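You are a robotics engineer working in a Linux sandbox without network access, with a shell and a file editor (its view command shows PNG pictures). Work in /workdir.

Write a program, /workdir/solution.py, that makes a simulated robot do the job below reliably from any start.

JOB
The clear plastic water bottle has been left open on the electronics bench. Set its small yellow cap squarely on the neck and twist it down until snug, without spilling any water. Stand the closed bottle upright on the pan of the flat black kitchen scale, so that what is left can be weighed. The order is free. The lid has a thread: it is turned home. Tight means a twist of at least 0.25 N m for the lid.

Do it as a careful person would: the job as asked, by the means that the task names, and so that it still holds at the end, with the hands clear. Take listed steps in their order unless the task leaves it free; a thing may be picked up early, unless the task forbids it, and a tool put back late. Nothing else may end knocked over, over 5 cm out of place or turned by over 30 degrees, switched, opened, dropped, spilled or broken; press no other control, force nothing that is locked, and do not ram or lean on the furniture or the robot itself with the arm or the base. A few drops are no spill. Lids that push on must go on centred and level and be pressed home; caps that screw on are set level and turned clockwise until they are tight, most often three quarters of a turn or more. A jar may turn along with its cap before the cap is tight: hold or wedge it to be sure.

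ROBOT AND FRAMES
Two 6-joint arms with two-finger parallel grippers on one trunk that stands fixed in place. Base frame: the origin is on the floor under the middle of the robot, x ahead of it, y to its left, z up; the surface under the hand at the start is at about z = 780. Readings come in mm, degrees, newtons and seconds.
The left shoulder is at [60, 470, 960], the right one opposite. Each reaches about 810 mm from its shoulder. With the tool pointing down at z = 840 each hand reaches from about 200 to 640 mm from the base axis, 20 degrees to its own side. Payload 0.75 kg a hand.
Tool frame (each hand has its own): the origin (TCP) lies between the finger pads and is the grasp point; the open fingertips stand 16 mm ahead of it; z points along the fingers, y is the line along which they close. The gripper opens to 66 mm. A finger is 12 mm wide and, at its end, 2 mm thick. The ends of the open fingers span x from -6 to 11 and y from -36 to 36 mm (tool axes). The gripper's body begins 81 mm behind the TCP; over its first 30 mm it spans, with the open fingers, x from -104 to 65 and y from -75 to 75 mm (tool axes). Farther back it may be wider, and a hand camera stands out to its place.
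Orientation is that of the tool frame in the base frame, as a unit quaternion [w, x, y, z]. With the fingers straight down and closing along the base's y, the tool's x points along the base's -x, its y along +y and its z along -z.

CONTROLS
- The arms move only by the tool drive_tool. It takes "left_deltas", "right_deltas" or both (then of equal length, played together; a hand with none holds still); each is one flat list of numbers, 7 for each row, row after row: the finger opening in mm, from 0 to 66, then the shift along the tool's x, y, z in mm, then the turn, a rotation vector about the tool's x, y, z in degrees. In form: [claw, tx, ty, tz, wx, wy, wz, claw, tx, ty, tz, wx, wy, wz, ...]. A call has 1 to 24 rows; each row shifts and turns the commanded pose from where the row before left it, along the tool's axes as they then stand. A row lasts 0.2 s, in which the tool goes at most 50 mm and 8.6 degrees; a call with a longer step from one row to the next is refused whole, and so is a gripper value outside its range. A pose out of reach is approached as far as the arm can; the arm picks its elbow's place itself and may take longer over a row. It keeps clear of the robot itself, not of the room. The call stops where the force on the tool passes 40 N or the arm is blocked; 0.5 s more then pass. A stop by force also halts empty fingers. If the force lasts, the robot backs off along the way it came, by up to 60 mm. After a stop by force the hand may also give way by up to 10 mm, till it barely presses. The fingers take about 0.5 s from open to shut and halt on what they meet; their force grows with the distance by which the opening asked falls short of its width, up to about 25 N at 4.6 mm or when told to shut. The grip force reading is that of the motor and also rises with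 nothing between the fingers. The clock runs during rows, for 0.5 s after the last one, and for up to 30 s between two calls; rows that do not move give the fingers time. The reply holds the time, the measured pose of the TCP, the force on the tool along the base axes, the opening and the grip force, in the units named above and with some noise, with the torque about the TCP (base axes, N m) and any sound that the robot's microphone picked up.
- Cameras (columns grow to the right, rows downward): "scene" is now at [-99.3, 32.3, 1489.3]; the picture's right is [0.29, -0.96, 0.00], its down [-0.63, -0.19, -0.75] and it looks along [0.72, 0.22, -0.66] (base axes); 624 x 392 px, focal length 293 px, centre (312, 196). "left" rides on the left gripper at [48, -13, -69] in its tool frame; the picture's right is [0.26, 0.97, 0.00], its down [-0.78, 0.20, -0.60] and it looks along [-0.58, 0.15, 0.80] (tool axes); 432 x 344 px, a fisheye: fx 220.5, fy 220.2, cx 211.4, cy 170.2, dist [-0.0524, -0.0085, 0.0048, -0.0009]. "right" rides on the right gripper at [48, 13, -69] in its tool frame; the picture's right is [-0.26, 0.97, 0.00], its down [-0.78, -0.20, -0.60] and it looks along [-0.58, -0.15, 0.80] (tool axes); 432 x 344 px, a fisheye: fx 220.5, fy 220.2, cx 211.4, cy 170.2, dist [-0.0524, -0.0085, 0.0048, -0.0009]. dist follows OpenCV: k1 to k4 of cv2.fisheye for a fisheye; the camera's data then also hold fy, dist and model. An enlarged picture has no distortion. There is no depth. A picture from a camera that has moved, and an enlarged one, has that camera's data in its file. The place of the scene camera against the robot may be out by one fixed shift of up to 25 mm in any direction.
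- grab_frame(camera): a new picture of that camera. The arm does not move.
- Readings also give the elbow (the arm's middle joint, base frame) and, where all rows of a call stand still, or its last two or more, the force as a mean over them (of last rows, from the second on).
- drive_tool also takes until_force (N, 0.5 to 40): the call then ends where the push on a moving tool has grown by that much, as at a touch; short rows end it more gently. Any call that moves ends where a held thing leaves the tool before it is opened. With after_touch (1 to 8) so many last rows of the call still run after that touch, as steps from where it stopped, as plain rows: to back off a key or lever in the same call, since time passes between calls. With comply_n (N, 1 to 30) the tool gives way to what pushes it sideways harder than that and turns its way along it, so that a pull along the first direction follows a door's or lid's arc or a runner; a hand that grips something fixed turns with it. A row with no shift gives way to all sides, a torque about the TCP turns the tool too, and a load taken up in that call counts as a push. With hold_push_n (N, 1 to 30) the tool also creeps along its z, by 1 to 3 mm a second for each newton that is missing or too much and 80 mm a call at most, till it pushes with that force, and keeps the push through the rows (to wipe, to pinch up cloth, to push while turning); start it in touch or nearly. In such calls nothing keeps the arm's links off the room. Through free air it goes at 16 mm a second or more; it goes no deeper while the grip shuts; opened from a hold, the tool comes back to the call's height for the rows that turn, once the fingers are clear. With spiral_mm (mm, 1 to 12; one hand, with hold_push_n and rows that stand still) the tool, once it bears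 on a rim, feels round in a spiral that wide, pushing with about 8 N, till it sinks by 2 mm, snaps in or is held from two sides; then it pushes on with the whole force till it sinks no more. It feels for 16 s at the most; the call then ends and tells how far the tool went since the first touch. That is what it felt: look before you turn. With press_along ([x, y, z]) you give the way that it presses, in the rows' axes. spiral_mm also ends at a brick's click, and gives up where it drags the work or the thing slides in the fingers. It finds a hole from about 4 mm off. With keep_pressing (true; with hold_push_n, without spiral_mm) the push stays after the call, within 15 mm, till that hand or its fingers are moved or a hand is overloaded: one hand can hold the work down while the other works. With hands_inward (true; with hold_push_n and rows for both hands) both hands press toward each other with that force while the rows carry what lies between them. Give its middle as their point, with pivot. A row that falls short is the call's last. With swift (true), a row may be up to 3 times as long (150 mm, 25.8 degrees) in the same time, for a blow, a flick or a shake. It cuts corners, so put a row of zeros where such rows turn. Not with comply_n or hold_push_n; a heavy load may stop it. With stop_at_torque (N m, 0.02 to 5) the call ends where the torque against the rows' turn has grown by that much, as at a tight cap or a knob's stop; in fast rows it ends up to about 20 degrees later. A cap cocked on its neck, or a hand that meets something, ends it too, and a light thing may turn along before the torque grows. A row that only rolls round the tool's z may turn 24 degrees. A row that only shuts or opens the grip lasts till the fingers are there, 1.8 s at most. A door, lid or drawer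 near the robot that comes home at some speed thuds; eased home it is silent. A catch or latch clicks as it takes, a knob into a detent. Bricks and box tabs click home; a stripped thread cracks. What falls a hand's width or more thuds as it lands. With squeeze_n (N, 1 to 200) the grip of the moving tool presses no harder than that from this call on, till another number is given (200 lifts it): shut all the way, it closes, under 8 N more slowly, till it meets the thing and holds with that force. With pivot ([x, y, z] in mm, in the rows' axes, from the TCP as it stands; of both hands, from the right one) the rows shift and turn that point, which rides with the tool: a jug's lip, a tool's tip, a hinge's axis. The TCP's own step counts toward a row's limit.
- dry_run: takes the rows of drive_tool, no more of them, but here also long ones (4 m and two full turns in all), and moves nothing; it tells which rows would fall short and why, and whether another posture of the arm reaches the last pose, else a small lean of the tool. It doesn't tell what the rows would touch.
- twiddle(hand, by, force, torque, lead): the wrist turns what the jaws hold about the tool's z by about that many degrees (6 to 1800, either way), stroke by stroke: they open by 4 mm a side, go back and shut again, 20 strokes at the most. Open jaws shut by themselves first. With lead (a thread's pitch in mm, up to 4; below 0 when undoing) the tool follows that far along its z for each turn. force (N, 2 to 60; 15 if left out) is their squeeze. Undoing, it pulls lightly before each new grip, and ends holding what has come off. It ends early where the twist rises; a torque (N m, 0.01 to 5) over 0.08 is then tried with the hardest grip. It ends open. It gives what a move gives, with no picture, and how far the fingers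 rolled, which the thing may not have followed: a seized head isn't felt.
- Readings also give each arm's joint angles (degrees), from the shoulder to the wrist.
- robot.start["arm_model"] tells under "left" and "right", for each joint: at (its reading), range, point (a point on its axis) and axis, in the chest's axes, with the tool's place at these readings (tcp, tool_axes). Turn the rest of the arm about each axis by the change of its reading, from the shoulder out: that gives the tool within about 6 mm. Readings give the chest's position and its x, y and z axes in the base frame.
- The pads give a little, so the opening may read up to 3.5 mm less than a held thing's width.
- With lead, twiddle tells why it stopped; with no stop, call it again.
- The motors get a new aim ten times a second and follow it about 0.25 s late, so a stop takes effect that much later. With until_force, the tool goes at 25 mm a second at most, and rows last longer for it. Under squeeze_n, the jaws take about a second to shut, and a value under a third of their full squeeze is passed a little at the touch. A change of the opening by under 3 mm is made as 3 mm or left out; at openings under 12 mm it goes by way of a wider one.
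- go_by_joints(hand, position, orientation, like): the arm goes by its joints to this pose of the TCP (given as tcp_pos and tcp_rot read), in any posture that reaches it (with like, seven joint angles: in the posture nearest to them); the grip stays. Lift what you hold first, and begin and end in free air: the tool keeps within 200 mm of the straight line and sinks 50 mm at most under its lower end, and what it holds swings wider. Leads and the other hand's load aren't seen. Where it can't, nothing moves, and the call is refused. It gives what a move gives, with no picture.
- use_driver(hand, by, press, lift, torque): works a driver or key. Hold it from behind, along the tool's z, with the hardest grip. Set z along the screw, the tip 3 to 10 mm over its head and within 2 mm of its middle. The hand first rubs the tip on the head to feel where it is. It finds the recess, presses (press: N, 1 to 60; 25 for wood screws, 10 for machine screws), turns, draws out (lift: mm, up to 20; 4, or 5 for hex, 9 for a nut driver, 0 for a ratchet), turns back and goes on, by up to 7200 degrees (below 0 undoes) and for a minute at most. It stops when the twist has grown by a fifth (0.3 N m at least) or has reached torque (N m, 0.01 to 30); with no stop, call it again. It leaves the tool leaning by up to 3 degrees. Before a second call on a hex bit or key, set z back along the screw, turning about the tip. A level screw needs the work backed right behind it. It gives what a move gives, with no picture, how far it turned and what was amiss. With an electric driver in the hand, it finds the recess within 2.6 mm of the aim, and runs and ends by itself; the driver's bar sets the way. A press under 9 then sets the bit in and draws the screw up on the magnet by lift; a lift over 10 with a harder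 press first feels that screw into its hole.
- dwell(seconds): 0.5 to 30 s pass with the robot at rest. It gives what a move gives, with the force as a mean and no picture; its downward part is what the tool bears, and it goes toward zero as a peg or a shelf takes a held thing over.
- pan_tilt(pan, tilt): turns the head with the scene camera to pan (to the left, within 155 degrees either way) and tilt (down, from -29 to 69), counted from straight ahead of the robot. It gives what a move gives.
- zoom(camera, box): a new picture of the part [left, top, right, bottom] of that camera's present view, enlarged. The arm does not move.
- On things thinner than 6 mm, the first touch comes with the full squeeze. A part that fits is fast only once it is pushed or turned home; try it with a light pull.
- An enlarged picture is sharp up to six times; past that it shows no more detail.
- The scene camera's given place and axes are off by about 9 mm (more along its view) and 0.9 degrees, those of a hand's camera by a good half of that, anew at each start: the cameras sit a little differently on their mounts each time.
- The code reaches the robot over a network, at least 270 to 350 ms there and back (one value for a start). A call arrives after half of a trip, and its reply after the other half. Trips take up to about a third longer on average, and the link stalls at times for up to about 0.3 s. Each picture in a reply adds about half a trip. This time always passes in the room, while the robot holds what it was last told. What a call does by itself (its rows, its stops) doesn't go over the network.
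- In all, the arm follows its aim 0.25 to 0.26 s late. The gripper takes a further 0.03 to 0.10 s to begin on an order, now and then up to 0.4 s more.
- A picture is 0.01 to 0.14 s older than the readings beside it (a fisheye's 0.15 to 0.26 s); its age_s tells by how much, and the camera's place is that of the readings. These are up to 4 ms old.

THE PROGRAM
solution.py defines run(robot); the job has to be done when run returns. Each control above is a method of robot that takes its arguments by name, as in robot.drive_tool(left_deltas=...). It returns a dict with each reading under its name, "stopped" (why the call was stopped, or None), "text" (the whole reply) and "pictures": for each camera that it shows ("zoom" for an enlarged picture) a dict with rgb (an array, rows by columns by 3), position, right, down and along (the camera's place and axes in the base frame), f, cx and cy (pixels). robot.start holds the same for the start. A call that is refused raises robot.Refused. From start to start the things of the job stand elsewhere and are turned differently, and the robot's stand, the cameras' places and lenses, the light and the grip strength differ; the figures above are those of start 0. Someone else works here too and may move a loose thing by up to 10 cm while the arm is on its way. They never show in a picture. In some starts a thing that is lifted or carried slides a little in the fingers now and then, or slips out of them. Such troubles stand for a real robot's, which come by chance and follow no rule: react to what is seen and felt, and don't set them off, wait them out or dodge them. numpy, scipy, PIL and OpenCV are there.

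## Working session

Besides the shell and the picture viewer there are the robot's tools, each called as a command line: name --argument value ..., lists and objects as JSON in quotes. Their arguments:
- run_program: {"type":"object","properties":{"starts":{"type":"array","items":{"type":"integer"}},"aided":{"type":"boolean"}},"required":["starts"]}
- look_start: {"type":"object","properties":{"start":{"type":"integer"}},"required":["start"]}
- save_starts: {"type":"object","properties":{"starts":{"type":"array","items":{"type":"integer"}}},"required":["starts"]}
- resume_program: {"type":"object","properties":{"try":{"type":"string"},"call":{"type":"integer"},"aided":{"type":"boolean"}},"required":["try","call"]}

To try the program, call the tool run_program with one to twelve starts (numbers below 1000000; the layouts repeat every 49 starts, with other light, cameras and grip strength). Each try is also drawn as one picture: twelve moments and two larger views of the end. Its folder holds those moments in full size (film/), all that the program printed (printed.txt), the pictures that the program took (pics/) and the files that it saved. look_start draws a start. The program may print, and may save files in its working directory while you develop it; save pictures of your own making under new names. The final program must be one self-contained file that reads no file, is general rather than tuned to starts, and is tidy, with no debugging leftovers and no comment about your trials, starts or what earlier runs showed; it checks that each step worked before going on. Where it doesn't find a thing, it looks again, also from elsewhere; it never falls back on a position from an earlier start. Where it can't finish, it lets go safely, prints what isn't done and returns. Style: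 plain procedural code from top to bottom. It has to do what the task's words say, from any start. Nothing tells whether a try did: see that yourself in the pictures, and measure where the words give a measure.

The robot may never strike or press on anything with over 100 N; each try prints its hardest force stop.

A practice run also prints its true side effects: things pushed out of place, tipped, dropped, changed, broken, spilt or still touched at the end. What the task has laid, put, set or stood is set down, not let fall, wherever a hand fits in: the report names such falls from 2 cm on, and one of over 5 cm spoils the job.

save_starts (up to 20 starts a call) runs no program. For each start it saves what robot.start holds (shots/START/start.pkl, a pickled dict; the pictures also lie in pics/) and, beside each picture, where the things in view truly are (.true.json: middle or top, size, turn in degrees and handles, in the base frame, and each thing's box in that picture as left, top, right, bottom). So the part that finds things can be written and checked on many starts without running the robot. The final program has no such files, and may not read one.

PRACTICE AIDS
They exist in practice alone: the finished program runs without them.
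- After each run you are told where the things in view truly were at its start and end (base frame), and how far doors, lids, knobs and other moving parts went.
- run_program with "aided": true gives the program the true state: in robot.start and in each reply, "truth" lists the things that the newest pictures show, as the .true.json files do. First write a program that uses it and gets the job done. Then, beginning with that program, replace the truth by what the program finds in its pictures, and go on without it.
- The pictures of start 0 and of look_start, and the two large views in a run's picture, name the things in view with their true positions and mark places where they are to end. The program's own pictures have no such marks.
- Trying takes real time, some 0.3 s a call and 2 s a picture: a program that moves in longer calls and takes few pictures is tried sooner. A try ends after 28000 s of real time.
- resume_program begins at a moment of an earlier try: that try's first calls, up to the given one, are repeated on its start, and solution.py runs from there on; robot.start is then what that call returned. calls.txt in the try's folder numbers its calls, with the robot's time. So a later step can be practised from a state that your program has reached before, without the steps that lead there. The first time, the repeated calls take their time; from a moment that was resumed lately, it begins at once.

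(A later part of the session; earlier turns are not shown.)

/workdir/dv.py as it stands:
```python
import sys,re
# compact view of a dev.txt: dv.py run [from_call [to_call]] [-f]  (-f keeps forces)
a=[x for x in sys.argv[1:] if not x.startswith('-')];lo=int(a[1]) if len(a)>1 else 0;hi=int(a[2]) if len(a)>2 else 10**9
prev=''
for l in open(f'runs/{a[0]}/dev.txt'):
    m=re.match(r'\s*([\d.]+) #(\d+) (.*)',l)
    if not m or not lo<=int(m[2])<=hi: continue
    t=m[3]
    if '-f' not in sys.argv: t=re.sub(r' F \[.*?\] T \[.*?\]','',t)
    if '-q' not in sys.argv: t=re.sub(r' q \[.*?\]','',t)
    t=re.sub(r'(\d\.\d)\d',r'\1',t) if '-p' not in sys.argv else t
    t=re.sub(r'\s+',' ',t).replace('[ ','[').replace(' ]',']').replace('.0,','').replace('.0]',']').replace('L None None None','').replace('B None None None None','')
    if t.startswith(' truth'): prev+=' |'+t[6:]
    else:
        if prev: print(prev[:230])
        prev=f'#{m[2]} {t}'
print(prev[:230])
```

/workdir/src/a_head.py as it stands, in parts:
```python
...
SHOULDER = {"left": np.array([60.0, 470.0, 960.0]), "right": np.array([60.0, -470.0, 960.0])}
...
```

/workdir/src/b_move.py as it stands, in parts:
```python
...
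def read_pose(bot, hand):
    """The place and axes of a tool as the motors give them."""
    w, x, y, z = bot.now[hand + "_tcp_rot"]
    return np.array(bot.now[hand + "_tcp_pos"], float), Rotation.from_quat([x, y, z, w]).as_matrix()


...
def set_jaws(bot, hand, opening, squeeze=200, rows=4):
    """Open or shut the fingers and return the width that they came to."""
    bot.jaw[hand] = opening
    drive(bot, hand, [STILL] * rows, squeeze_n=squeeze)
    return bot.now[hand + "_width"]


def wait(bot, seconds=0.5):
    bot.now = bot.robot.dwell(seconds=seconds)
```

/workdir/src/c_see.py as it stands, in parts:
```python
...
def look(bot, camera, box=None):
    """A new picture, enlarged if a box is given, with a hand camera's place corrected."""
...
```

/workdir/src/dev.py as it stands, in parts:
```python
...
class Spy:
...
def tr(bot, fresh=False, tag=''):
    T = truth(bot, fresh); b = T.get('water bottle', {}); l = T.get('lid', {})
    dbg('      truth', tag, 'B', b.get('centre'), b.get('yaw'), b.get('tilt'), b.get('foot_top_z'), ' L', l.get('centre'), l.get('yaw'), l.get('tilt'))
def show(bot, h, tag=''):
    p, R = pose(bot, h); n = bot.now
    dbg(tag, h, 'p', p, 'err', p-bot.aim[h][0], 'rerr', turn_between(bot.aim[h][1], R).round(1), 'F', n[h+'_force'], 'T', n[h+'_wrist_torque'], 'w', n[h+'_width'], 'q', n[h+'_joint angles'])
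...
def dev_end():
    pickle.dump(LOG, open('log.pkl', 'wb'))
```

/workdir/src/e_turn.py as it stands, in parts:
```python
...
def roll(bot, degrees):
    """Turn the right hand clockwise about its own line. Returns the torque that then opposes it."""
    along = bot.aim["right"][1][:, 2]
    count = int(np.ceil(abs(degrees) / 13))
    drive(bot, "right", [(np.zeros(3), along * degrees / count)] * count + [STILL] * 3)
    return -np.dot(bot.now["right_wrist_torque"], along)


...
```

```bash
cd /workdir && sed -n 358,600p final_v1.py
```

```text
    if hidden is not None:
        cv2.fillConvexPoly(mask, cv2.convexHull(project(picture, hidden).astype(np.int32)), 0)
    count, labels, stats, _ = cv2.connectedComponentsWithStats(mask)
    patches = []
    for label in range(1, count):
        if stats[label, cv2.CC_STAT_AREA] >= least_area:
            red, green, _ = rgb[labels == label].mean(0)
            if 0.6 < green / red < 0.93:
                patches.append(np.argwhere(labels == label)[:, ::-1].astype(float))
    return sorted(patches, key=len, reverse=True)


def cap_outline(picture, base, profile=CAP_PROFILE):
    """Points of the cap's silhouette, and the outward direction at each in the picture."""
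    points = np.vstack([circle(base + height * UP, radius) for radius, height in profile])
    normals = circle(np.zeros(3), 1.0, 90)[:, :2]
    return points[(project(picture, points) @ normals.T).argmax(0)], normals


def closed_outline(picture, base):
    """The silhouette that the cap and the ring under it make together on the closed bottle."""
    profile = [(RING_RADIUS, RING_ABOVE_FOOT - CAP_ABOVE_FOOT - 1)] + CAP_PROFILE
    return cap_outline(picture, base, [(radius - 0.28, height) for radius, height in profile])


def ring_outline(picture, centre):
    """Points of the ring that do not lie behind the neck, and the outward direction at each."""
    points = circle(centre, RING_RADIUS)
    pixels = project(picture, points)
    normals = unit(np.roll(pixels, -1, 0) - np.roll(pixels, 1, 0)) @ [[0, 1], [-1, 0]]
    seen = (points - centre) @ unit(flat(picture["position"] - centre)) > -0.45 * RING_RADIUS
    return points[seen], normals[seen]


def fit_yellow(picture, outline, centre, spans=(2.5, 1.2, 0.6, 0.4)):
    """Fit the cap's edge or the ring's line to a picture, searching `spans` mm to either side in turn.

    Returns the centre and the share of the outline that lies where it should.
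    """
    purity, light = yellowness(picture)
    share = 0.0
    for span in spans:
        points, normals = outline(picture, centre)
        pixels = project(picture, points)
        scale = picture["f"] / ((centre - picture["position"]) @ picture["along"])
        offsets = np.linspace(-span, span, 41) * scale

        def across(image, further):
            return sample(image, pixels[:, None] + (offsets + further)[:, None] * normals[:, None])

        if outline is ring_outline:
            side = 1 + 1.1 * scale
            strength = across(light, -side / 3) + across(light, side / 3) - across(light, -side) - across(light, side)
            inside, outside = across(purity, 0), np.maximum(across(purity, -side - 1), across(purity, side + 1))
        else:
            strength = across(light, -1.2) - across(light, 1.2)
            inside, outside = across(purity, -2 - 0.4 * scale), across(purity, 2 + 0.3 * scale)
        strength = strength * ((inside > 0.27) & (outside < 0.65 * inside))
        best = strength.argmax(1)
        good = (strength.max(1) > 4) & (best > 0) & (best < 40)
        if good.sum() < 12:
            return centre, 0.0

        def misses(shift):
            return (((project(picture, points + shift) - pixels) * normals).sum(1) - offsets[best])[good] / scale

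        fit = least_squares(misses, np.zeros(3), loss="cauchy", f_scale=span / 3, x_scale=1.0)
        centre = centre + fit.x
        share = np.sum(np.abs(fit.fun) < 0.15 + 0.7 / scale) / len(points)
    return centre, share


def ball_round(picture, patch, radius):
    """The middle of a ball of that radius that just covers a patch."""
    directions = rays(picture, cv2.convexHull(patch.astype(np.float32))[:, 0])
    middle = unit(directions.mean(0))
    first = unit(np.cross(middle, picture["down"]))
    basis = np.array([first, np.cross(middle, first)])
    plane = directions @ basis.T / (directions @ middle)[:, None]
    offset, spread = cv2.minEnclosingCircle((1000 * plane).astype(np.float32))
    return picture["position"] + unit(1000 * middle + offset @ basis) * radius * np.hypot(1, 1000 / spread)


def solid_core(patch):
    """A patch without the thin streaks of background that join it."""
    corner = patch.min(0) - 4
    mask = np.zeros((np.ptp(patch, axis=0) + 9).astype(int), np.uint8)
    mask[tuple((patch - corner).astype(int).T)] = 1
    mask = cv2.morphologyEx(mask, cv2.MORPH_CLOSE, np.ones((5, 5), np.uint8))
    size = 2 * int(0.55 * cv2.distanceTransform(mask, cv2.DIST_L2, 3).max()) + 1
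    disc = cv2.getStructuringElement(cv2.MORPH_ELLIPSE, (size, size))
    return np.argwhere(cv2.morphologyEx(mask, cv2.MORPH_OPEN, disc)) + corner


def pick_out(picture, outline, height, hidden=None):
    """The place of the cap's base or of the ring's middle, at about that height, in a close picture; or None."""
    radius, rise = {cap_outline: (16.6, 6.5), closed_outline: (18.0, 2.5), ring_outline: (16.0, 0)}[outline]
    for patch in yellow_patches(picture, 60, hidden)[:4]:
        guess = ball_round(picture, patch if outline is ring_outline else solid_core(patch), radius) - rise * UP
        centre, share = fit_yellow(picture, outline, guess, (4, 2, 1, 0.6, 0.4))
        if share > 0.62 and abs(centre[2] - height) < 70:
            return centre
    return None


def match_circle(picture, usable, centre, radius, within, contrast):
    """Find a level circle near a guess, across which the picture darkens outward by about that contrast.

    Only `usable` pixels count. Returns its centre and the share of it that is seen.
    """
    grey = np.log(cv2.GaussianBlur(picture["rgb"].astype(np.float32).mean(2), (0, 0), 0.9) + 8)
    spokes = circle(np.zeros(3), 1.0)
    for span, step in ((within, 0.3), (0.3, 0.05)):
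        ticks = np.arange(-span, span + step / 2, step)
        x, y, wider = (part.ravel() for part in np.meshgrid(ticks, ticks, [-0.2, -0.1, 0, 0.1, 0.2]))
        middles = centre + np.column_stack([x, y, 0 * x])
        inner, outer = (project(picture, middles[:, None] + spokes * (radius + wider + side)[:, None, None])
                        for side in (-0.28, 0.28))
        darkening = np.clip((sample(grey, inner) - sample(grey, outer)) / contrast, -1, 1)
        share = np.mean(darkening * sample(usable, outer), axis=1)
        centre = middles[share.argmax()]
    return centre, share.max()


def bottle_axis(picture, ring):
    """The bottle's axis, from where its mouth and its body lie against the ring in a picture taken down the neck.

    Returns the axis, and whether the mouth is plain, as it only is from nearly straight above.
    """
    grey = picture["rgb"].mean(2)
    beside_ring = (grey > 0.47 * np.percentile(grey, 90)).astype(np.float32)
    cv2.fillConvexPoly(beside_ring, project(picture, circle(ring, RING_RADIUS + 0.6)).astype(np.int32), 0)
    body, body_share = match_circle(picture, cv2.erode(beside_ring, np.ones((9, 9))),
                                    ring - BODY_BELOW_RING * UP, BODY_RADIUS, 9, 0.08)
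    axis = unit(ring - body) if body_share > 0.1 else UP
    mouth, mouth_share = match_circle(picture, np.ones_like(beside_ring),
                                      ring + RIM_ABOVE_RING * axis, MOUTH_RADIUS, 0.9, 0.5)
    if mouth_share < 0.55:
        return axis, False
    return unit(unit(mouth - ring) + axis * (body_share > 0.1)), True


def neck_from_side(picture, near, within):
    """The middle of the largest yellow band at the neck's height, if that is `within` so far of a place.

    Its distance is judged from the angle that its width takes up.
    """
    for patch in yellow_patches(picture, 25):
        directions = rays(picture, patch)
        ahead = unit(flat(directions.mean(0)))
        bearings = np.arctan2(directions @ np.cross(UP, ahead), directions @ ahead)
        middle = (bearings.max() + bearings.min()) / 2
        distance = 15.7 / np.sin((np.ptp(bearings) + 1 / picture["f"]) / 2)
        aside = distance * np.sin(bearings - middle)
        to_wall = distance * np.cos(bearings - middle) - np.sqrt((15.7 ** 2 - aside ** 2).clip(0))
        rise = np.median(to_wall * directions[:, 2] / np.hypot(directions[:, 0], directions[:, 1]))
        centre = picture["position"] + distance * rotation(np.degrees(middle) * UP) @ ahead + rise * UP
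        if length(centre - near) < 170 and abs(centre[2] - near[2]) < 50:
            return centre if length(centre - near) < within else None
    return None


# ---------------------------------------------------------------- searching the bench

def turn_head(bot, pan, tilt):
    if bot.head != (pan, tilt):
        bot.now = bot.robot.pan_tilt(pan=pan, tilt=tilt)
        bot.head = (pan, tilt)
        bot.view["scene"] = look(bot, "scene")


def middle_of_scene(bot):
    height, width = bot.view["scene"]["rgb"].shape[:2]
    return look(bot, "scene", [width / 4, height / 4, 3 * width / 4, 3 * height / 4])


def yellow_spots(picture):
    """The pixels that stand out most from their surroundings by being yellow."""
    purity = yellowness(picture)[0]
    around = cv2.morphologyEx(cv2.GaussianBlur(purity, (0, 0), 2), cv2.MORPH_OPEN, np.ones((35, 35)))
    excess = cv2.GaussianBlur(purity - np.maximum(around, np.median(purity)), (0, 0), 1.6)
    peaks = np.argwhere((excess == cv2.dilate(excess, np.ones((25, 25)))) & (excess > 0.06))
    return peaks[np.argsort(-excess[tuple(peaks.T)])][:, ::-1].astype(float)


def spot_in(bot, camera, picture, outline, height):
    """The place of the cap or the ring at about that height, checked in a close-up; None if it is not shown."""
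    guesses = [at_height(picture, pixel, height) for pixel in yellow_spots(picture)]
    for guess in [guess for guess in guesses if 150 < guess[0] < 850 and abs(guess[1]) < 500][:10]:
        centre = pick_out(close_up(bot, camera, guess, 40), outline, height)
        if centre is not None:
            return centre
    return None


def search_bench(bot, outline, height):
    """Look for the cap or the ring with the head, and then with the right hand's camera; None if not seen."""
    for pan, tilt in HEAD_POSES:
        turn_head(bot, pan, tilt)
        centre = spot_in(bot, "scene", middle_of_scene(bot), outline, height)
        if centre is not None:
            return centre
    if bot.jaw["right"] > 0 and not is_level(bot, "right"):
        for place in LOOK_OUTS:
            move(bot, "right", place, facing("right", place, 90))
            wait(bot)
            centre = spot_in(bot, "right", look(bot, "right"), outline, height)
            if centre is not None:
                break
        park(bot, "right")
    return centre


def match_scale(picture, near, within, yaws):
    """Match a dark oblong with a pale display, on a light bench, to the view from above round a place.

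    Returns how well it fits (0 to 1), the middle of its pan and its yaw.
    """
    ticks = np.arange(-within - 165, within + 166, 3.0)
    grid = near + np.dstack(np.meshgrid(ticks, ticks, [0.0], indexing="ij"))
    grey = sample(cv2.GaussianBlur(picture["rgb"].astype(np.float32).mean(2), (0, 0), 1), project(picture, grid))
    dark = np.clip(2.6 - 4 * grey / np.percentile(grey, 75), 0, 1).astype(np.float32)
    x, y = 3.0 * np.mgrid[-55:56, -55:56]
    matches = []
    for yaw in yaws:
        back = rotation(yaw * UP)[:, 0]
        along, across = x * back[0] + y * back[1], y * back[0] - x * back[1]
        outside = np.maximum(abs(along) - SCALE_SIZE[0] / 2, abs(across) - SCALE_SIZE[1] / 2)
        display = (abs(along + DISPLAY_BEFORE_MIDDLE) < 18) & (abs(across) < 30)
        black, border = (outside < 6) & ~display, (outside > 6) & (outside < 28)
        template = black / black.sum() - border / border.sum() - 0.15 * display / display.sum()
        score = cv2.filter2D(dark, -1, template.astype(np.float32))[55:-55, 55:-55]
        middle = grid[55:-55, 55:-55].reshape(-1, 3)[score.argmax()]
        matches.append((score.max(), middle + PAN_BEHIND_MIDDLE * back, yaw))
    return max(matches, key=lambda match: match[0])


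def find_scale(bot, bench):
    """The middle of the scale's pan and its yaw as the head sees them, given the height at which it sees the bench."""
    for pan, tilt in HEAD_POSES:
        turn_head(bot, pan, tilt)
        picture = middle_of_scene(bot)
        middle = at_height(picture, np.array([picture["cx"], picture["cy"]]), bench + SCALE_HEIGHT / 2)
```

```bash
cd /workdir && sed -n 600,835p final_v1.py
```

```text
        middle = at_height(picture, np.array([picture["cx"], picture["cy"]]), bench + SCALE_HEIGHT / 2)
        score, place, yaw = match_scale(picture, middle, 380, range(0, 360, 6))
        if score > 0.56:
            return SimpleNamespace(pan=flat(place), yaw=yaw, bench=bench)
    raise GiveUp("the scale could not be found")


def follow_scale(bot, scale):
    """Look at the scale again, which the bottle may partly hide, and note if it has been moved."""
    near = scale.pan + (scale.bench + SCALE_HEIGHT / 2) * UP
    yaws = range(scale.yaw - 48, scale.yaw + 49, 6)
    score, place, yaw = match_scale(close_up(bot, "scene", near, 230), near, 135, yaws)
    if score > 0.45 and length(place - near) > 14:
        scale.pan, scale.yaw = flat(place), yaw


# ---------------------------------------------------------------- the bottle

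def start_up(robot):
    """Note where the hands are and how their cameras sit."""
    bot = SimpleNamespace(robot=robot, now=robot.start, head=None, aim={}, jaw={}, view={}, lean={},
                          mount_error={}, mount_quality={}, below_ring=None, seated=False, capped=False)
    for hand in SHOULDER:
        place, axes = bot.aim[hand] = read_pose(bot, hand)
        bot.jaw[hand], bot.lean[hand] = 66, np.eye(3)
        bot.mount_error[hand], bot.mount_quality[hand] = np.zeros(3), 0.5
        view = dict(robot.start["pictures"][hand])
        view["position"] = (view["position"] - place) @ axes
        view.update({name: view[name] @ axes for name in ("right", "down", "along")})
        bot.view[hand] = view
    return bot


def holds(bot, hand):
    """Whether the shut fingers have the bottle or the cap between them."""
    return bot.jaw[hand] == 0 and bot.now[hand + "_width"] > 18


def close_on_bottle(bot, hand, band, stations, below_ring):
    """Steer the level hand by its camera onto the bottle, by way of (back, rise) stations, and grip it.

    `band` is where the yellow ring, or the cap on it, is thought to be. Returns whether the bottle is held.
    """
    band_above_ring = CAP_ABOVE_FOOT + CAP_HEIGHT / 2 - RING_ABOVE_FOOT if bot.capped else 0
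    for _ in range(10):
        back, rise = stations[0]
        axes = facing(hand, band, 0)
        reach(bot, hand, band - back * axes[:, 2] + (rise - band_above_ring) * UP, axes, 3 if back < 80 else 9, 25)
        calibrate_camera(bot, hand)
        seen = neck_from_side(close_up(bot, hand, band, 28 + back / 4), band, 25 + back / 4)
        if seen is None:
            seen = neck_from_side(close_up(bot, hand, band, 130), band, 170)
        if seen is None:
            return False
        stations = stations[1:] if length(flat(seen - band)) < 6 + back / 3 else BOTTLE_STATIONS
        band = bot.band = seen
        if not stations:
            break
    else:
        return False
    axes = facing(hand, band, 0)
    reach(bot, hand, band - (below_ring + band_above_ring) * UP - FINGER_X * axes[:, 0], axes, 1.5, 8)
    set_jaws(bot, hand, 0, squeeze=8, rows=8)
    set_jaws(bot, hand, 0)
    bot.below_ring = below_ring
    return holds(bot, hand)


def back_off(bot, hand):
    """Open a level hand and draw it straight back from the bottle."""
    set_jaws(bot, hand, 66)
    shift_by(bot, hand, -110 * unit(flat(pose(bot, hand)[1][:, 2])), step=12)


def grip_bottle(bot, hand, below_ring):
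    """Find the bottle and take hold of it from the side, trying again if it has been moved or is missed."""
    for _ in range(4):
        outline, height = (closed_outline, CAP_ABOVE_FOOT) if bot.capped else (ring_outline, RING_ABOVE_FOOT)
        band = search_bench(bot, outline, BENCH + height)
        if band is not None:
            band[2] = BENCH + height + bot.capped * CAP_HEIGHT / 2
            room = length(flat(band - SHOULDER[hand])) - 305
            if close_on_bottle(bot, hand, band, [(min(190, room), 25)] + BOTTLE_STATIONS, below_ring):
                return
            back_off(bot, hand)
        park(bot, hand)
    raise GiveUp("the bottle could not be found and gripped")


def open_gently(bot, hand):
    """Open the fingers in stages, so that a leaning bottle rights itself; if it has left them, rise over it first."""
    if not holds(bot, hand):
        shift_by(bot, hand, MOST_SAG * UP, step=8)
    width = bot.now[hand + "_width"]
    for opening in (width + 7, width + 16, 66):
        set_jaws(bot, hand, min(opening, 66))


def renew_grip(bot, hand, below_ring):
    """Let go of the standing bottle and take it anew, looking for it from afar if it has left the fingers."""
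    held, band = holds(bot, hand), flat(pose(bot, hand)[0]) + bot.band[2] * UP
    open_gently(bot, hand)
    if not (held and close_on_bottle(bot, hand, band, BOTTLE_STATIONS[1:], below_ring)):
        back_off(bot, hand)
        park(bot, hand)
        grip_bottle(bot, hand, below_ring)


def yellow_in_hand(bot, hand):
    """Which pixels show yellow in a close picture of what the fingers hold."""
    return (yellowness(close_up(bot, hand, pose(bot, hand)[0], 32))[0] > 0.26).astype(np.uint8)


def has_slid(bot, hand):
    """Whether the bottle's ring has left the place in the picture that it had when the lift began."""
    near_yellow = cv2.dilate(yellow_in_hand(bot, hand), np.ones((25, 25), np.uint8))
    return np.sum(near_yellow & bot.grip_mark) < 0.6 * np.sum(bot.grip_mark)


def carry(bot, hand, target, watch=True):
    """Take the held bottle to a place of the tool in short legs, upright. Returns False once it slides or is lost."""
    for leg in range(40):
        place, axes = pose(bot, hand)
        way = target - place
        distance = length(flat(way))
        sets_out = leg == 0 and way @ outward(hand, place) > 10
        highest_aim = target[2] + TRAVEL_SAG if sets_out else place[2] + MOST_SAG
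        rise = min(np.clip(way[2] * (0.45 if distance > 10 else 1), -12, 12), highest_aim - bot.aim[hand][0][2])
        if distance < 4 and (abs(way[2]) < 5 or way[2] > 0 and rise < 2):
            break
        shift = flat(way) * min(1, 28 / max(distance, 1)) + rise * UP
        upright = facing(hand, place + shift, 0) @ bot.grip_tilt
        ran = shift_by(bot, hand, shift, 0.7 * turn_between(axes, upright), step=7)
        if not ran or not holds(bot, hand):
            return False
        if watch and has_slid(bot, hand):
            shift_by(bot, hand, -flat(shift) / 2, step=4)
            return False
    return True


def lift(bot, hand):
    """Raise the bottle, which has just been gripped, a little way straight up. Returns whether it came along."""
    place, axes = pose(bot, hand)
    bot.grip_mark = yellow_in_hand(bot, hand)
    bot.grip_tilt = facing(hand, place, 0).T @ axes
    return carry(bot, hand, place + CARRY_HEIGHT * UP)


def set_down(bot, hand, floor):
    """Lower the held bottle or cap until it stands: the hand then stays put while its aim sinks below it.

    `floor` is the tool's height at which that is expected; higher up, sticking joints are the likelier cause.
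    """
    heights = []
    while holds(bot, hand) and len(heights) < 45:
        heights.append(pose(bot, hand)[0][2])
        low = heights[-1] < floor + 13
        still = len(heights) > 2 and heights[-3] - heights[-1] < 1.5
        if still and heights[-1] > bot.aim[hand][0][2] + (2 if low else 20):
            return
        if not shift_by(bot, hand, -4 * UP, step=2) and low:
            return


def shift_bottle(bot, spot, below_ring):
    """Stand the open bottle on a spot with the left hand, which then holds it that far below the ring."""
    for _ in range(40):
        place = pose(bot, "left")[0]
        arrived = length(flat(place - spot)) < (32 if bot.below_ring == below_ring else 20)
        wanted = below_ring if arrived else NECK_GRIP
        if bot.below_ring != wanted:
            renew_grip(bot, "left", wanted)
        elif arrived:
            return
        else:
            if lift(bot, "left"):
                carry(bot, "left", flat(spot) + (place[2] + CARRY_HEIGHT) * UP)
            set_down(bot, "left", place[2])
            bot.below_ring = None
    raise GiveUp("the bottle kept sliding in the fingers")


def release_bottle(bot, hand):
    """Let go of the standing bottle and take the hand out of the way."""
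    open_gently(bot, hand)
    back_off(bot, hand)
    park(bot, hand)


# ---------------------------------------------------------------- fetching the cap

def room_beside(bot, base):
    """How far the bottle stands to the left of the right arm when that reaches for the cap."""
    return (pose(bot, "left")[0] - base) @ np.cross(UP, outward("right", base))


def clear_way(bot, base):
    """Move the bottle aside, keeping it well on the bench, if the right hand has no room to reach the cap."""
    room, ahead = room_beside(bot, base), outward("right", base)
    if room < 145:
        spot = pose(bot, "left")[0] + (185 - room) * np.cross(UP, ahead)
        shift_bottle(bot, spot + ahead * max(0, WORK_SPOT[0] + 10 - spot[0]) / ahead[0], NECK_GRIP)


def over_cap(base, rise, pitch):
    """The place and axes of the right tool when it points at the cap's middle from `rise` above its base."""
    axes = facing("right", base, pitch)
    middle = base + CAP_HEIGHT / 2 * UP
    return middle + axes[:, 2] * (rise - CAP_HEIGHT / 2) / axes[2, 2] - CAP_IN_TOOL[0] * axes[:, 0], axes


def pitch_for(base):
    """Straight down where the arm reaches that way, and otherwise at a slant."""
    return 90 if length(flat(base - SHOULDER["right"])) < TOP_DOWN_REACH else 65


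def pick_cap(bot, base):
    """Steer the right hand down over the cap and grip it. Returns whether it is held."""
    set_jaws(bot, "right", 66, rows=1)
    if pose(bot, "right")[0][2] > 1000:
        move(bot, "right", within_reach(base, 440) + 1060 * UP, facing("right", base, 90), step=40)
    stations = [(160, 40), (75, 0), (42, 0)]
    for _ in range(8):
        rise, back = stations[0]
        place, axes = over_cap(base, rise, pitch_for(base))
        reach(bot, "right", place - back * outward("right", base), axes, 2 if rise < 50 else 10, 25)
        calibrate_camera(bot, "right")
        seen = pick_out(close_up(bot, "right", base, 20 + rise / 4), cap_outline, BENCH)
        if seen is None:
            seen = pick_out(close_up(bot, "right", base, 130), cap_outline, BENCH)
        if seen is None or room_beside(bot, seen) < 122:
            return False
        settled = length(seen - base) < 5 + rise / 3 and (rise > 50 or pitch_for(seen) <= pitch_for(base))
        stations = stations[1:] if settled else [(75, 0), (42, 0)]
        pitch, base = pitch_for(base), seen
```

```bash
cd /workdir && cat e25.py; cat src/e_turn.py; cat src/dev.py; cat mk.sh; sed -n 185,260p runs/039_start114/calls.txt | cut -c1-220
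```

```text
def run(robot):
  bot = dev_start(robot) if 'right' in robot.start.get('pictures', {}) and 'left' in robot.start['pictures'] else None
  if bot is None:
    bot = SimpleNamespace(robot=Spy(robot), now=robot.start, aim={}, jaw={'left': 0, 'right': 48}, lean={h: np.eye(3) for h in SHOULDER}, mount_error={h: np.zeros(3) for h in SHOULDER}, capped=False); _BOT[:] = [bot]
    for h in SHOULDER: bot.aim[h] = read_pose(bot, h)
  def note(tag):
    show(bot, 'right', tag); look(bot, 'right', [130, 70, 300, 240]); tr(bot)
  note('start'); show(bot, 'left')
  set_jaws(bot, "right", 0, squeeze=8, rows=6); note('soft')
  set_jaws(bot, "right", 0); note('hard')
  for i in range(7):
    t = roll(bot, 13); note('roll %d %.2f' % (i, t))
  set_jaws(bot, 'right', 48); note('open')
  roll(bot, -91); note('back')
  dev_end()
# ---------------------------------------------------------------- screwing the cap down

def centre_on_cap(bot, base):
    """Bring the open fingers plumb and evenly round the cap on the neck. Returns where its base is."""
    axes = facing("right", base, 90)
    shift_by(bot, "right", np.zeros(3), turn_between(pose(bot, "right")[1], axes))
    for _ in range(2):
        seen, share = fit_yellow(close_up(bot, "right", base + 6 * UP, 26), cap_outline, base)
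        if share > 0.4:
            base = seen
        P, A = pose(bot, "right"); dbg("cap in tool", (base - P) @ A, share, "tilt", turn_between(A, axes))
        reach(bot, "right", base + 12 * UP - 0.5 * axes[:, 0], axes, 0.7, 5)
    return base


def roll(bot, degrees):
    """Turn the right hand clockwise about its own line. Returns the torque that then opposes it."""
    along = bot.aim["right"][1][:, 2]
    count = int(np.ceil(abs(degrees) / 13))
    drive(bot, "right", [(np.zeros(3), along * degrees / count)] * count + [STILL] * 3)
    return -np.dot(bot.now["right_wrist_torque"], along)


def grip_cap(bot):
    """Shut on the cap softly, so as not to push it askew, and then hard."""
    set_jaws(bot, "right", 0, squeeze=8, rows=6)
    set_jaws(bot, "right", 0)


def take_cap_off(bot, base, turned):
    """Undo a cap that has been turned by so much, and lift it off the neck."""
    for _ in range(int(turned / STROKE) + 2):
        base = centre_on_cap(bot, base)
        roll(bot, STROKE)
        grip_cap(bot)
        roll(bot, -STROKE)
        set_jaws(bot, "right", 48)
        tr(bot, True)
    base = centre_on_cap(bot, base)
    grip_cap(bot)
    place, axes = pose(bot, "right")
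    bot.cap_in_tool = (base - place) @ axes
    raise_cap(bot, base, 45)
    if held_cap(bot)[2] < base[2] + 40:
        raise GiveUp("the cap is stuck on the neck")
    bot.seated = False


def screw_cap(bot):
    """Turn the seated cap stroke by stroke until it is tight, while the left hand holds the bottle down on the bench.

    Returns whether it ran down its thread to that; a cap that jams early or never takes is lifted off again.
    """
    checkpoint(bot, "seated")
    base, bot.seated = held_cap(bot), True
    set_jaws(bot, "right", 48)
    shift_by(bot, "left", -HOLD_DOWN * UP, step=4)
    friction = (np.mean([roll(bot, 10) for _ in range(3)]) - np.mean([roll(bot, -10) for _ in range(3)])) / 2
    dbg("friction", friction)
    turned, snug_at, done = 0.0, [], False
    while not done and turned < 900:
        base = centre_on_cap(bot, base)
        grip_cap(bot)
        if not holds_cap(bot):
            raise GiveUp("the cap on the neck could not be gripped")
        stroke, twist = 0.0, 0.0
        while not done and stroke < STROKE + 40 * (twist > RISING_TWIST):
            step = 4 if twist > RISING_TWIST else 13
            stroke, twist = stroke + step, roll(bot, step) - friction
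            dbg("twist", turned + stroke, twist, bot.now["right_width"])
            if twist > SNUG_TWIST:
                snug_at.append(turned + stroke)
            done = twist > FIRM_TWIST or len(snug_at) > 10
        turned += stroke
        tr(bot, True)
        set_jaws(bot, "right", 48)
        roll(bot, -stroke)
    tight = done and snug_at[0] > 150
    if not tight:
        take_cap_off(bot, base, min(turned, 450))
    shift_by(bot, "left", HOLD_DOWN * UP, step=4)
    return tight




# ======== dev overlay
import pickle, builtins, os
np.set_printoptions(precision=2, suppress=True, linewidth=220)
_OUT = None; LOG = []; _BOT = []; CALLS = [0]
def dbg(*a):
    global _OUT
    if _OUT is None: _OUT = open('dev.txt', 'w')
    t = _BOT[0].now['clock'] if _BOT else 0
    builtins.print('%6.1f #%d' % (t, CALLS[0]), *[round(float(x), 2) if isinstance(x, (float, np.floating)) else x for x in a], file=_OUT, flush=True)
class Spy:
    def __init__(s, robot): s._r = robot; s.start = robot.start; s.Refused = robot.Refused; s.truth = {}
    def __getattr__(s, name):
        f = getattr(s._r, name)
        def g(**kw):
            CALLS[0] += 1
            r = f(**kw)
            if r.get('truth'): s.truth = {t['name']: t for t in r['truth']}
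            if name not in ('grab_frame', 'zoom'):
                x = [l for l in r['text'].split('\n') if l and not l.startswith(('left_', 'right_', 'chest', 'head', 'clock', 'left joints', 'right joints', 'stops so far'))]
                if x: dbg('   >>', name, x)
            else:
                cam = kw['camera']; p = r['pictures'][cam if name == 'grab_frame' else 'zoom']; b = _BOT[0]
                LOG.append(dict(call=CALLS[0], cam=cam, box=kw.get('box'), pic=p, now={k: v for k, v in b.now.items() if k not in ('pictures', 'arm_model', 'truth')}, truth=r.get('truth'), mount=dict(b.mount_error), lean=dict(b.lean), tag=getattr(b, 'tag', '')))
            return r
        return g
def truth(bot, fresh=True, cam='right'):
    if fresh: bot.robot.grab_frame(camera=cam); LOG.pop()
    return bot.robot.truth
def tr(bot, fresh=False, tag=''):
    T = truth(bot, fresh); b = T.get('water bottle', {}); l = T.get('lid', {})
    dbg('      truth', tag, 'B', b.get('centre'), b.get('yaw'), b.get('tilt'), b.get('foot_top_z'), ' L', l.get('centre'), l.get('yaw'), l.get('tilt'))
def show(bot, h, tag=''):
    p, R = pose(bot, h); n = bot.now
    dbg(tag, h, 'p', p, 'err', p-bot.aim[h][0], 'rerr', turn_between(bot.aim[h][1], R).round(1), 'F', n[h+'_force'], 'T', n[h+'_wrist_torque'], 'w', n[h+'_width'], 'q', n[h+'_joint angles'])
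def checkpoint(bot, name, **extra):
    st = {k: v for k, v in vars(bot).items() if k != 'robot'}
    pickle.dump((CALLS[0], st, extra), open('cp_%s.pkl' % name, 'wb')); dbg('== checkpoint', name, CALLS[0])
def restore(robot, path):
    CALLS[0], st, extra = pickle.load(open(path, 'rb'))
    bot = SimpleNamespace(robot=Spy(robot), **st); _BOT[:] = [bot]; wait(bot)
    if not hasattr(bot, 'lean'): bot.lean = dict(left=np.eye(3), right=np.eye(3))
    return bot, extra
def resume(robot, name, runs='*'):
    import glob
    for f in sorted(glob.glob('/workdir/runs/%s_start*/cp_%s.pkl' % (runs, name)), reverse=True):
        st = pickle.load(open(f, 'rb'))[1]
        if all(length(np.array(st['now'][h + '_tcp_pos']) - robot.start[h + '_tcp_pos']) < 1.0 for h in SHOULDER) and abs(st['now']['clock'] - robot.start['clock']) < 3:
            return restore(robot, f)
    raise Exception('no checkpoint')
def dev_start(robot):
    bot = start_up(Spy(robot)); _BOT[:] = [bot]; return bot
def dev_end():
    pickle.dump(LOG, open('log.pkl', 'wb'))
#!/bin/sh
cd /workdir/src && cat a_head.py b_move.py c_see.py d_job.py $(ls e_*.py 2>/dev/null) dev.py ../$1 > ../solution.py && cd .. && python3 -m py_compile solution.py
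185 260.3 s drive_tool
186 261.6 s drive_tool
187 262.9 s drive_tool
188 264.2 s drive_tool
189 265.5 s drive_tool
190 266.8 s drive_tool
191 268.1 s drive_tool
192 269.4 s drive_tool
193 270.6 s drive_tool
194 271.9 s drive_tool
195 273.2 s drive_tool
196 274.4 s drive_tool
197 275.7 s drive_tool
198 277.6 s drive_tool
199 279.4 s drive_tool
200 281.1 s drive_tool
201 282.8 s drive_tool
202 284.5 s drive_tool
203 286.1 s drive_tool
204 287.8 s drive_tool
205 289.5 s drive_tool
206 290.8 s drive_tool
207 291.2 s zoom
208 292.7 s drive_tool
209 294.0 s drive_tool
210 295.3 s drive_tool
211 296.6 s drive_tool
212 296.9 s zoom
213 300.4 s drive_tool
214 302.1 s drive_tool
215 303.8 s drive_tool
216 305.4 s drive_tool
217 307.1 s drive_tool
218 308.8 s drive_tool
219 310.5 s drive_tool
220 312.2 s drive_tool
221 313.9 s drive_tool
222 315.8 s drive_tool
223 318.7 s drive_tool
224 320.0 s drive_tool
225 320.4 s zoom
226 321.9 s drive_tool
227 322.2 s zoom
228 325.8 s drive_tool
229 327.5 s drive_tool
230 329.1 s drive_tool
231 330.8 s drive_tool
232 332.5 s drive_tool
233 334.4 s drive_tool
234 336.1 s drive_tool
235 337.8 s drive_tool
236 339.5 s drive_tool
237 341.4 s drive_tool
238 344.3 s drive_tool
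239 345.6 s drive_tool
240 345.9 s zoom
241 347.4 s drive_tool
242 348.7 s drive_tool
243 349.1 s zoom
244 353.0 s drive_tool
245 354.7 s drive_tool
246 356.4 s drive_tool
247 358.0 s drive_tool
248 359.7 s drive_tool
249 361.4 s drive_tool
250 363.1 s drive_tool
251 364.8 s drive_tool
252 366.4 s drive_tool
253 368.2 s drive_tool
254 369.9 s drive_tool
255 371.6 s drive_tool
256 373.3 s drive_tool
257 374.9 s drive_tool
258 376.6 s drive_tool
259 378.3 s drive_tool
260 380.0 s drive_tool
```

```bash
cd /workdir && cat > e26.py <<'EOF'
def run(robot):
  bot = SimpleNamespace(robot=Spy(robot), now=robot.start, aim={}, jaw={'left': 0, 'right': 0}, lean={h: np.eye(3) for h in SHOULDER}, mount_error={h: np.zeros(3) for h in SHOULDER}, capped=False); _BOT[:] = [bot]
  for h in SHOULDER: bot.aim[h] = read_pose(bot, h)
  def note(tag):
    show(bot, 'right', tag); look(bot, 'right', [130, 70, 300, 240]); tr(bot)
  note('start'); show(bot, 'left')
  set_jaws(bot, 'right', 48); note('open')
  roll(bot, -91); note('back')
  dev_end()
EOF
./mk.sh e26.py; ls runs/039_start114; ls runs/039_start114/pics | tail -40
```

```text
calls.txt
film
film.png
pics
printed.txt
solution.py
371_zoom.json
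371_zoom.png
372_zoom.json
372_zoom.png
373_zoom.json
373_zoom.png
375_scene.json
375_scene.png
376_zoom.json
376_zoom.png
377_zoom.json
377_zoom.png
378_zoom.json
378_zoom.png
379_zoom.json
379_zoom.png
380_zoom.json
380_zoom.png
381_zoom.json
381_zoom.png
382_zoom.json
382_zoom.png
383_zoom.json
383_zoom.png
384_zoom.json
384_zoom.png
385_zoom.json
385_zoom.png
387_scene.json
387_scene.png
388_zoom.json
388_zoom.png
389_zoom.json
389_zoom.png
390_zoom.json
390_zoom.png
391_zoom.json
391_zoom.png
392_zoom.json
392_zoom.png
```

resume_program --try "039_start114" --call 236 --aided true

```text
start 114: the program ran to its end; ended at 346 s after 5 calls; force stops 0; side effects: bottle is still touched; picture: runs/041_start114/film.png
truly, at the start (base frame, mm): water bottle middle [453.0, -68.0, 886.0], turned 71.0 degrees; kitchen scale pan top [675.0, -190.0, 798.0], turned -90.0 degrees; lid middle [450.0, -150.0, 786.0], turned -90.0 degrees
truly, at the end (base frame, mm): water bottle middle [330.0, -128.0, 887.0], turned 62.0 degrees; kitchen scale pan top [675.0, -190.0, 798.0], turned -90.0 degrees; lid middle [331.0, -129.0, 993.0], turned 123.0 degrees; kitchen scale tare button middle [571.0, -245.0, 799.0], slid to -0.0 (shut 0.0, open 2.0); kitchen scale middle [657.0, -190.0, 789.0], turned -90.0 degrees; radio transmitter middle [649.0, 90.0, 800.0], turned -90.0 degrees
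truly, parts that move: kitchen scale tare button slides from 0 (shut) to 2 (open) mm: -0 at the start, -0 to -0 on the way, -0 at the end; pitch stick turns from 0 (shut) to 24 (open) degrees: -0 at the start, -0 to -0 on the way, -0 at the end
```

```bash
cd /workdir && python3 dv.py 041_start114 -f; cat ld.py; ls runs/039_start114/pics | head -100 | tr '\n' ' '; ls runs/039_start114/film
```

```text
#0 start right p [329.8 -121.5 1000.1] err [0. 0. 0.] rerr [0. 0. 0.] F [7.1, 7.2, 0.5] T [-0.1, 0 0] w 30.0 | B [330 -128 887] 62.0 1 [780 994] L [331 -128 996] 112.0 1
#1  left p [343.5 -132.8 949.4] err [0. 0. 0.] rerr [0. 0. 0.] F [-1 2.1, 8.4] T [0.1, -0 -0] w 37.0
#2 open right p [329.5 -121.7 1000.5] err [-0.3 -0.2 0.4] rerr [0. 0. 0.] F [0.8, -0.3, -4.2] T [0.2, -0.2, 0] w 48.1 | B [330 -128 887] 62.0 1 [780 994] L [331 -129 993] 123.0 1
#4 back right p [329.1 -121.2 1001.1] err [-0.7 0.3 1.] rerr [0.1 -0. -0.3] F [2.7, 5.5, -0.3] T [-0.1, 0 -0] w 48.1 | B [330 -128 887] 62.0 1 [780 994] L [331 -129 993] 123.0 1
import pickle,cv2,numpy as np,sys
from types import SimpleNamespace
src=''.join(open('/workdir/src/'+f).read() for f in ('a_head.py','b_move.py','c_see.py'))
exec(src)
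def dbg(*a): pass
np.set_printoptions(precision=2,suppress=True,linewidth=200)
def pics(run,tag=None):
    out=[]
    for l in pickle.load(open(f'/workdir/runs/{run}/log.pkl','rb')):
        if tag is not None and not l['tag'].startswith(tag): continue
        p=dict(l['pic']); p['position']=np.array(p['position'],float)
        if l['cam'] in l['mount']:
            P,A=read_pose(SimpleNamespace(now=l['now']),l['cam']); Q=l.get('lean',{}).get(l['cam'],np.eye(3))
            p['position']=P+Q@(p['position']-P-A@l['mount'][l['cam']])
            for n in ('right','down','along'): p[n]=Q@np.array(p[n])
        p['log']=l; out.append(p)
    return out
def save(rows,name='m',scale=1):
    M=np.vstack([np.hstack(r) for r in rows])[...,::-1]
    cv2.imwrite(f'/workdir/view/{name}.png',cv2.resize(M,None,fx=scale,fy=scale,interpolation=cv2.INTER_AREA))
000_left.json 000_left.png 000_right.json 000_right.png 000_scene.json 000_scene.png 006_scene.json 006_scene.png 007_zoom.json 007_zoom.png 008_zoom.json 008_zoom.png 009_zoom.json 009_zoom.png 010_zoom.json 010_zoom.png 011_zoom.json 011_zoom.png 012_zoom.json 012_zoom.png 015_zoom.json 015_zoom.png 016_zoom.json 016_zoom.png 018_zoom.json 018_zoom.png 019_zoom.json 019_zoom.png 022_zoom.json 022_zoom.png 024_zoom.json 024_zoom.png 036_zoom.json 036_zoom.png 038_zoom.json 038_zoom.png 039_zoom.json 039_zoom.png 041_zoom.json 041_zoom.png 043_zoom.json 043_zoom.png 046_zoom.json 046_zoom.png 048_zoom.json 048_zoom.png 051_zoom.json 051_zoom.png 053_zoom.json 053_zoom.png 056_zoom.json 056_zoom.png 058_zoom.json 058_zoom.png 082_zoom.json 082_zoom.png 086_zoom.json 086_zoom.png 095_zoom.json 095_zoom.png 096_zoom.json 096_zoom.png 098_zoom.json 098_zoom.png 099_zoom.json 099_zoom.png 103_zoom.json 103_zoom.png 112_zoom.json 112_zoom.png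 121_zoom.json 121_zoom.png 129_zoom.json 129_zoom.png 130_zoom.json 130_zoom.png 132_zoom.json 132_zoom.png 134_zoom.json 134_zoom.png 136_zoom.json 136_zoom.png 139_zoom.json 139_zoom.png 141_zoom.json 141_zoom.png 143_zoom.json 143_zoom.png 145_zoom.json 145_zoom.png 148_zoom.json 148_zoom.png 150_zoom.json 150_zoom.png 152_zoom.json 152_zoom.png 169_zoom.json 169_zoom.png 172_zoom.json 172_zoom.png 00_0s.png
01_23s.png
02_56s.png
03_79s.png
04_105s.png
05_133s.png
06_181s.png
07_229s.png
08_284s.png
09_355s.png
10_457s.png
11_490s.png
```

```bash
cd /workdir && cat > e27.py <<'EOF'
def run(robot):
  bot = SimpleNamespace(robot=Spy(robot), now=robot.start, aim={}, jaw={'left': 0, 'right': 48}, lean={h: np.eye(3) for h in SHOULDER}, mount_error={h: np.zeros(3) for h in SHOULDER}, capped=False); _BOT[:] = [bot]
  for h in SHOULDER: bot.aim[h] = read_pose(bot, h)
  def note(tag):
    show(bot, 'right', tag); look(bot, 'right', [130, 70, 300, 240]); tr(bot)
  note('start'); show(bot, 'left')
  wait(bot, 1); note('later')
  dev_end()
EOF
./mk.sh e27.py; python3 - <<'EOF'
import cv2,numpy as np
ims=[cv2.resize(cv2.imread(f'/workdir/runs/039_start114/pics/{n}_zoom.png'),(400,400)) for n in (207,212,225,227,240,243)]
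cv2.imwrite('/workdir/view/m.png',np.vstack([np.hstack(ims[:3]),np.hstack(ims[3:])]))
EOF
```

```text
[ WARN:0@0.015] global loadsave.cpp:275 findDecoder imread_('/workdir/runs/039_start114/pics/207_zoom.png'): can't open/read file: check file path/integrity
Traceback (most recent call last):
  File "<stdin>", line 2, in <module>
cv2.error: OpenCV(4.12.0) /io/opencv/modules/imgproc/src/resize.cpp:4208: error: (-215:Assertion failed) !ssize.empty() in function 'resize'
```

resume_program --try "039_start114" --call 237 --aided true

```text
start 114: the program ran to its end; ended at 345 s after 3 calls; force stops 0; side effects: bottle is still touched; picture: runs/042_start114/film.png
truly, at the start (base frame, mm): water bottle middle [453.0, -68.0, 886.0], turned 71.0 degrees; kitchen scale pan top [675.0, -190.0, 798.0], turned -90.0 degrees; lid middle [450.0, -150.0, 786.0], turned -90.0 degrees
truly, at the end (base frame, mm): water bottle middle [330.0, -128.0, 887.0], turned 62.0 degrees; kitchen scale pan top [675.0, -190.0, 798.0], turned -90.0 degrees; lid middle [373.0, -188.0, 786.0], turned -77.0 degrees; kitchen scale tare button middle [571.0, -245.0, 799.0], slid to -0.0 (shut 0.0, open 2.0); kitchen scale middle [657.0, -190.0, 789.0], turned -90.0 degrees; radio transmitter middle [649.0, 90.0, 800.0], turned -90.0 degrees; radio power key middle [649.0, 90.0, 820.0], slid to -0.0 (shut 0.0, open 2.0); throttle stick middle [641.0, 132.0, 840.0], turned to -0.0 degrees (shut 0.0, open 48.0)
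truly, parts that move: kitchen scale tare button slides from 0 (shut) to 2 (open) mm: -0 at the start, -0 to -0 on the way, -0 at the end; radio power key slides from 0 (shut) to 2 (open) mm: -0 at the start, -0 to -0 on the way, -0 at the end; throttle stick turns from 0 (shut) to 48 (open) degrees: -0 at the start, -0 to -0 on the way, -0 at the end
```

View /workdir/view/m.png

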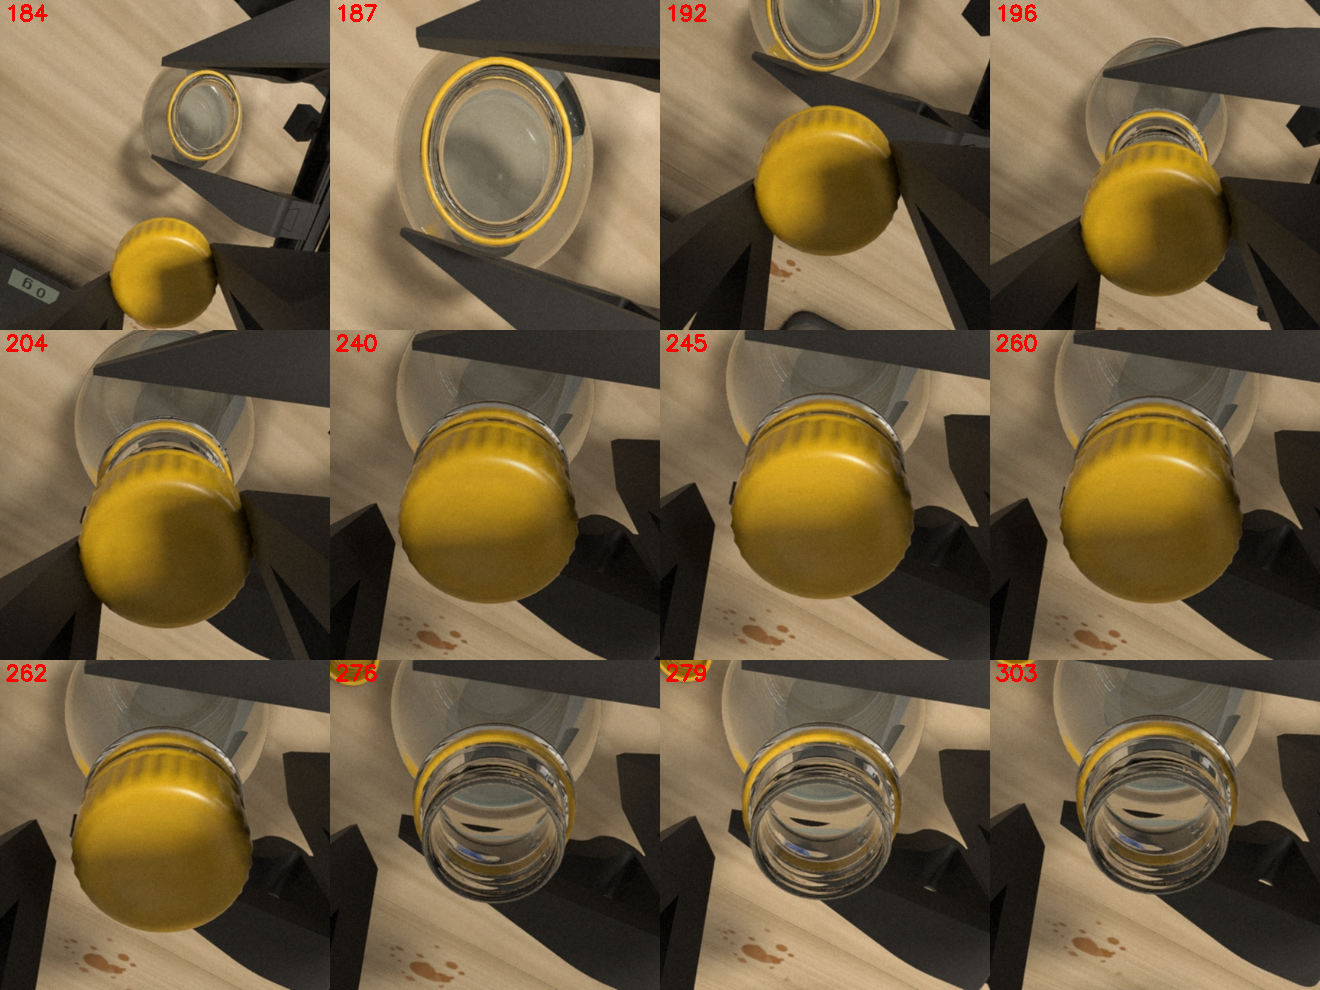

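```bash
cd /workdir && python3 dv.py 042_start114 -f; cat tw.py; ls runs | tr '\n' ' ' | tail -c 1500; grep -E "truth|twist|cap in tool|friction" runs/036_start2*/dev.txt | sed -n 1,5p
```

```text
#0 start right p [329.5 -121.7 1000.5] err [0. 0. 0.] rerr [0. 0. 0.] F [1.5, 0.1, -4.3] T [0.2, -0.2, 0] w 48.1 | B [330 -128 887] 62.0 1 [780 994] L [373 -188 786] -77.0 180
#1  left p [343.5 -132.8 949.4] err [0. 0. 0.] rerr [0. 0. 0.] F [-1 1.9, 8.3] T [0.1, -0 -0] w 37.0
#2 later right p [329.4 -121.5 1001.] err [-0.1 0.2 0.5] rerr [0.1 -0. 0.] F [1.3, 0.5, -3.3] T [0.2, -0.2, 0] w 48.1 | B [330 -128 887] 62.0 1 [780 994] L [373 -188 786] -77.0 180
import re,glob,sys
def nums(s): return [float(x) for x in re.findall(r'-?\d+\.?\d*',s)]
for r in sys.argv[1:]:
  for d in sorted(glob.glob(f'runs/{r}_start*'),key=lambda x:int(x.split('start')[1])):
    L=open(d+'/dev.txt').read().split('\n')
    try: i=[k for k,l in enumerate(L) if 'checkpoint seated' in l][-1]; j=[k for k,l in enumerate(L) if 'checkpoint tight' in l][0]
    except IndexError: continue
    T=[l for l in L[i-3:] if 'truth' in l and 'None' not in l]; Tt=[l for l in L[i-3:j] if 'truth' in l and 'None' not in l]
    y=lambda l:(nums(l.split(' B ')[1])[3],nums(l.split(' L ')[1])[3],nums(l.split(' L ')[1])[2])
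    a,b,c=y(T[0]),y(Tt[-1]),y(T[-1])
    tw=[nums(l.split('twist')[1]) for l in L[i:j] if ' twist' in l]
    w=[re.search(r' w ([\d.]+)',l)[1] for l in L[:i] if 'gripped left' in l][-1]
    print(d.split('/')[1],'z0',a[2],'net %.0f end %.0f'%(((a[1]-a[0])-(b[1]-b[0]))%360,((a[1]-a[0])-(c[1]-c[0]))%360),'bottle',a[0]-b[0],'hand',tw[-1][0],'peak',max(t[1] for t in tw),'last',tw[-1][1],'leftw',w)
start0 015_start3 015_start7 016_start1 016_start11 016_start14 016_start17 016_start2 016_start22 016_start5 016_start9 017_start0 017_start1 018_start1 019_start0 019_start1 019_start2 019_start3 020_start0 020_start1 020_start2 020_start3 021_start0 021_start1 021_start2 021_start3 021_start5 021_start7 022_start0 023_start0 024_start5 025_start7 026_start0 027_start3 028_start7 029_start3 030_start0 030_start3 030_start7 031_start3 032_start1 032_start10 032_start11 032_start2 032_start24 032_start25 032_start37 032_start4 032_start5 032_start6 032_start8 032_start9 033_start49 033_start50 033_start61 033_start62 033_start63 033_start64 033_start65 033_start66 033_start67 033_start68 033_start69 033_start70 034_start10 034_start11 034_start12 034_start13 034_start14 034_start15 034_start16 034_start17 034_start18 034_start19 034_start20 034_start9 035_start20 036_start21 036_start22 036_start23 036_start26 036_start27 036_start28 036_start29 036_start30 036_start31 036_start32 036_start33 036_start34 037_start21 037_start22 037_start23 037_start26 037_start27 037_start28 037_start29 037_start30 037_start31 037_start32 037_start33 037_start34 038_start0 038_start15 038_start22 038_start26 038_start27 038_start3 038_start33 038_start35 038_start36 038_start38 038_start39 038_start7 039_start100 039_start107 039_start114 039_start121 039_start125 039_start129 039_start133 039_start137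 039_start151 039_start166 039_start178 039_start183 040_start114 041_start114 042_start114 runs/036_start21/dev.txt:   9.6 #11       truth  B [452.0, 47.0, 886.0] -153.0 0 [780.0, 993.0]  L [450.0, -100.0, 786.0] -90.0 0
runs/036_start21/dev.txt:  15.9 #14       truth  B [452.0, 47.0, 886.0] -153.0 0 [780.0, 993.0]  L [450.0, -100.0, 786.0] -90.0 0
runs/036_start21/dev.txt:  18.8 #16       truth  B [452.0, 47.0, 886.0] -153.0 0 [780.0, 993.0]  L [450.0, -100.0, 786.0] -90.0 0
runs/036_start21/dev.txt:  20.7 #18       truth  B [452.0, 47.0, 886.0] -153.0 0 [780.0, 993.0]  L [450.0, -100.0, 786.0] -90.0 0
runs/036_start21/dev.txt:  22.6 #20       truth  B [452.0, 47.0, 886.0] -153.0 0 [780.0, 993.0]  L [450.0, -100.0, 786.0] -90.0 0
```

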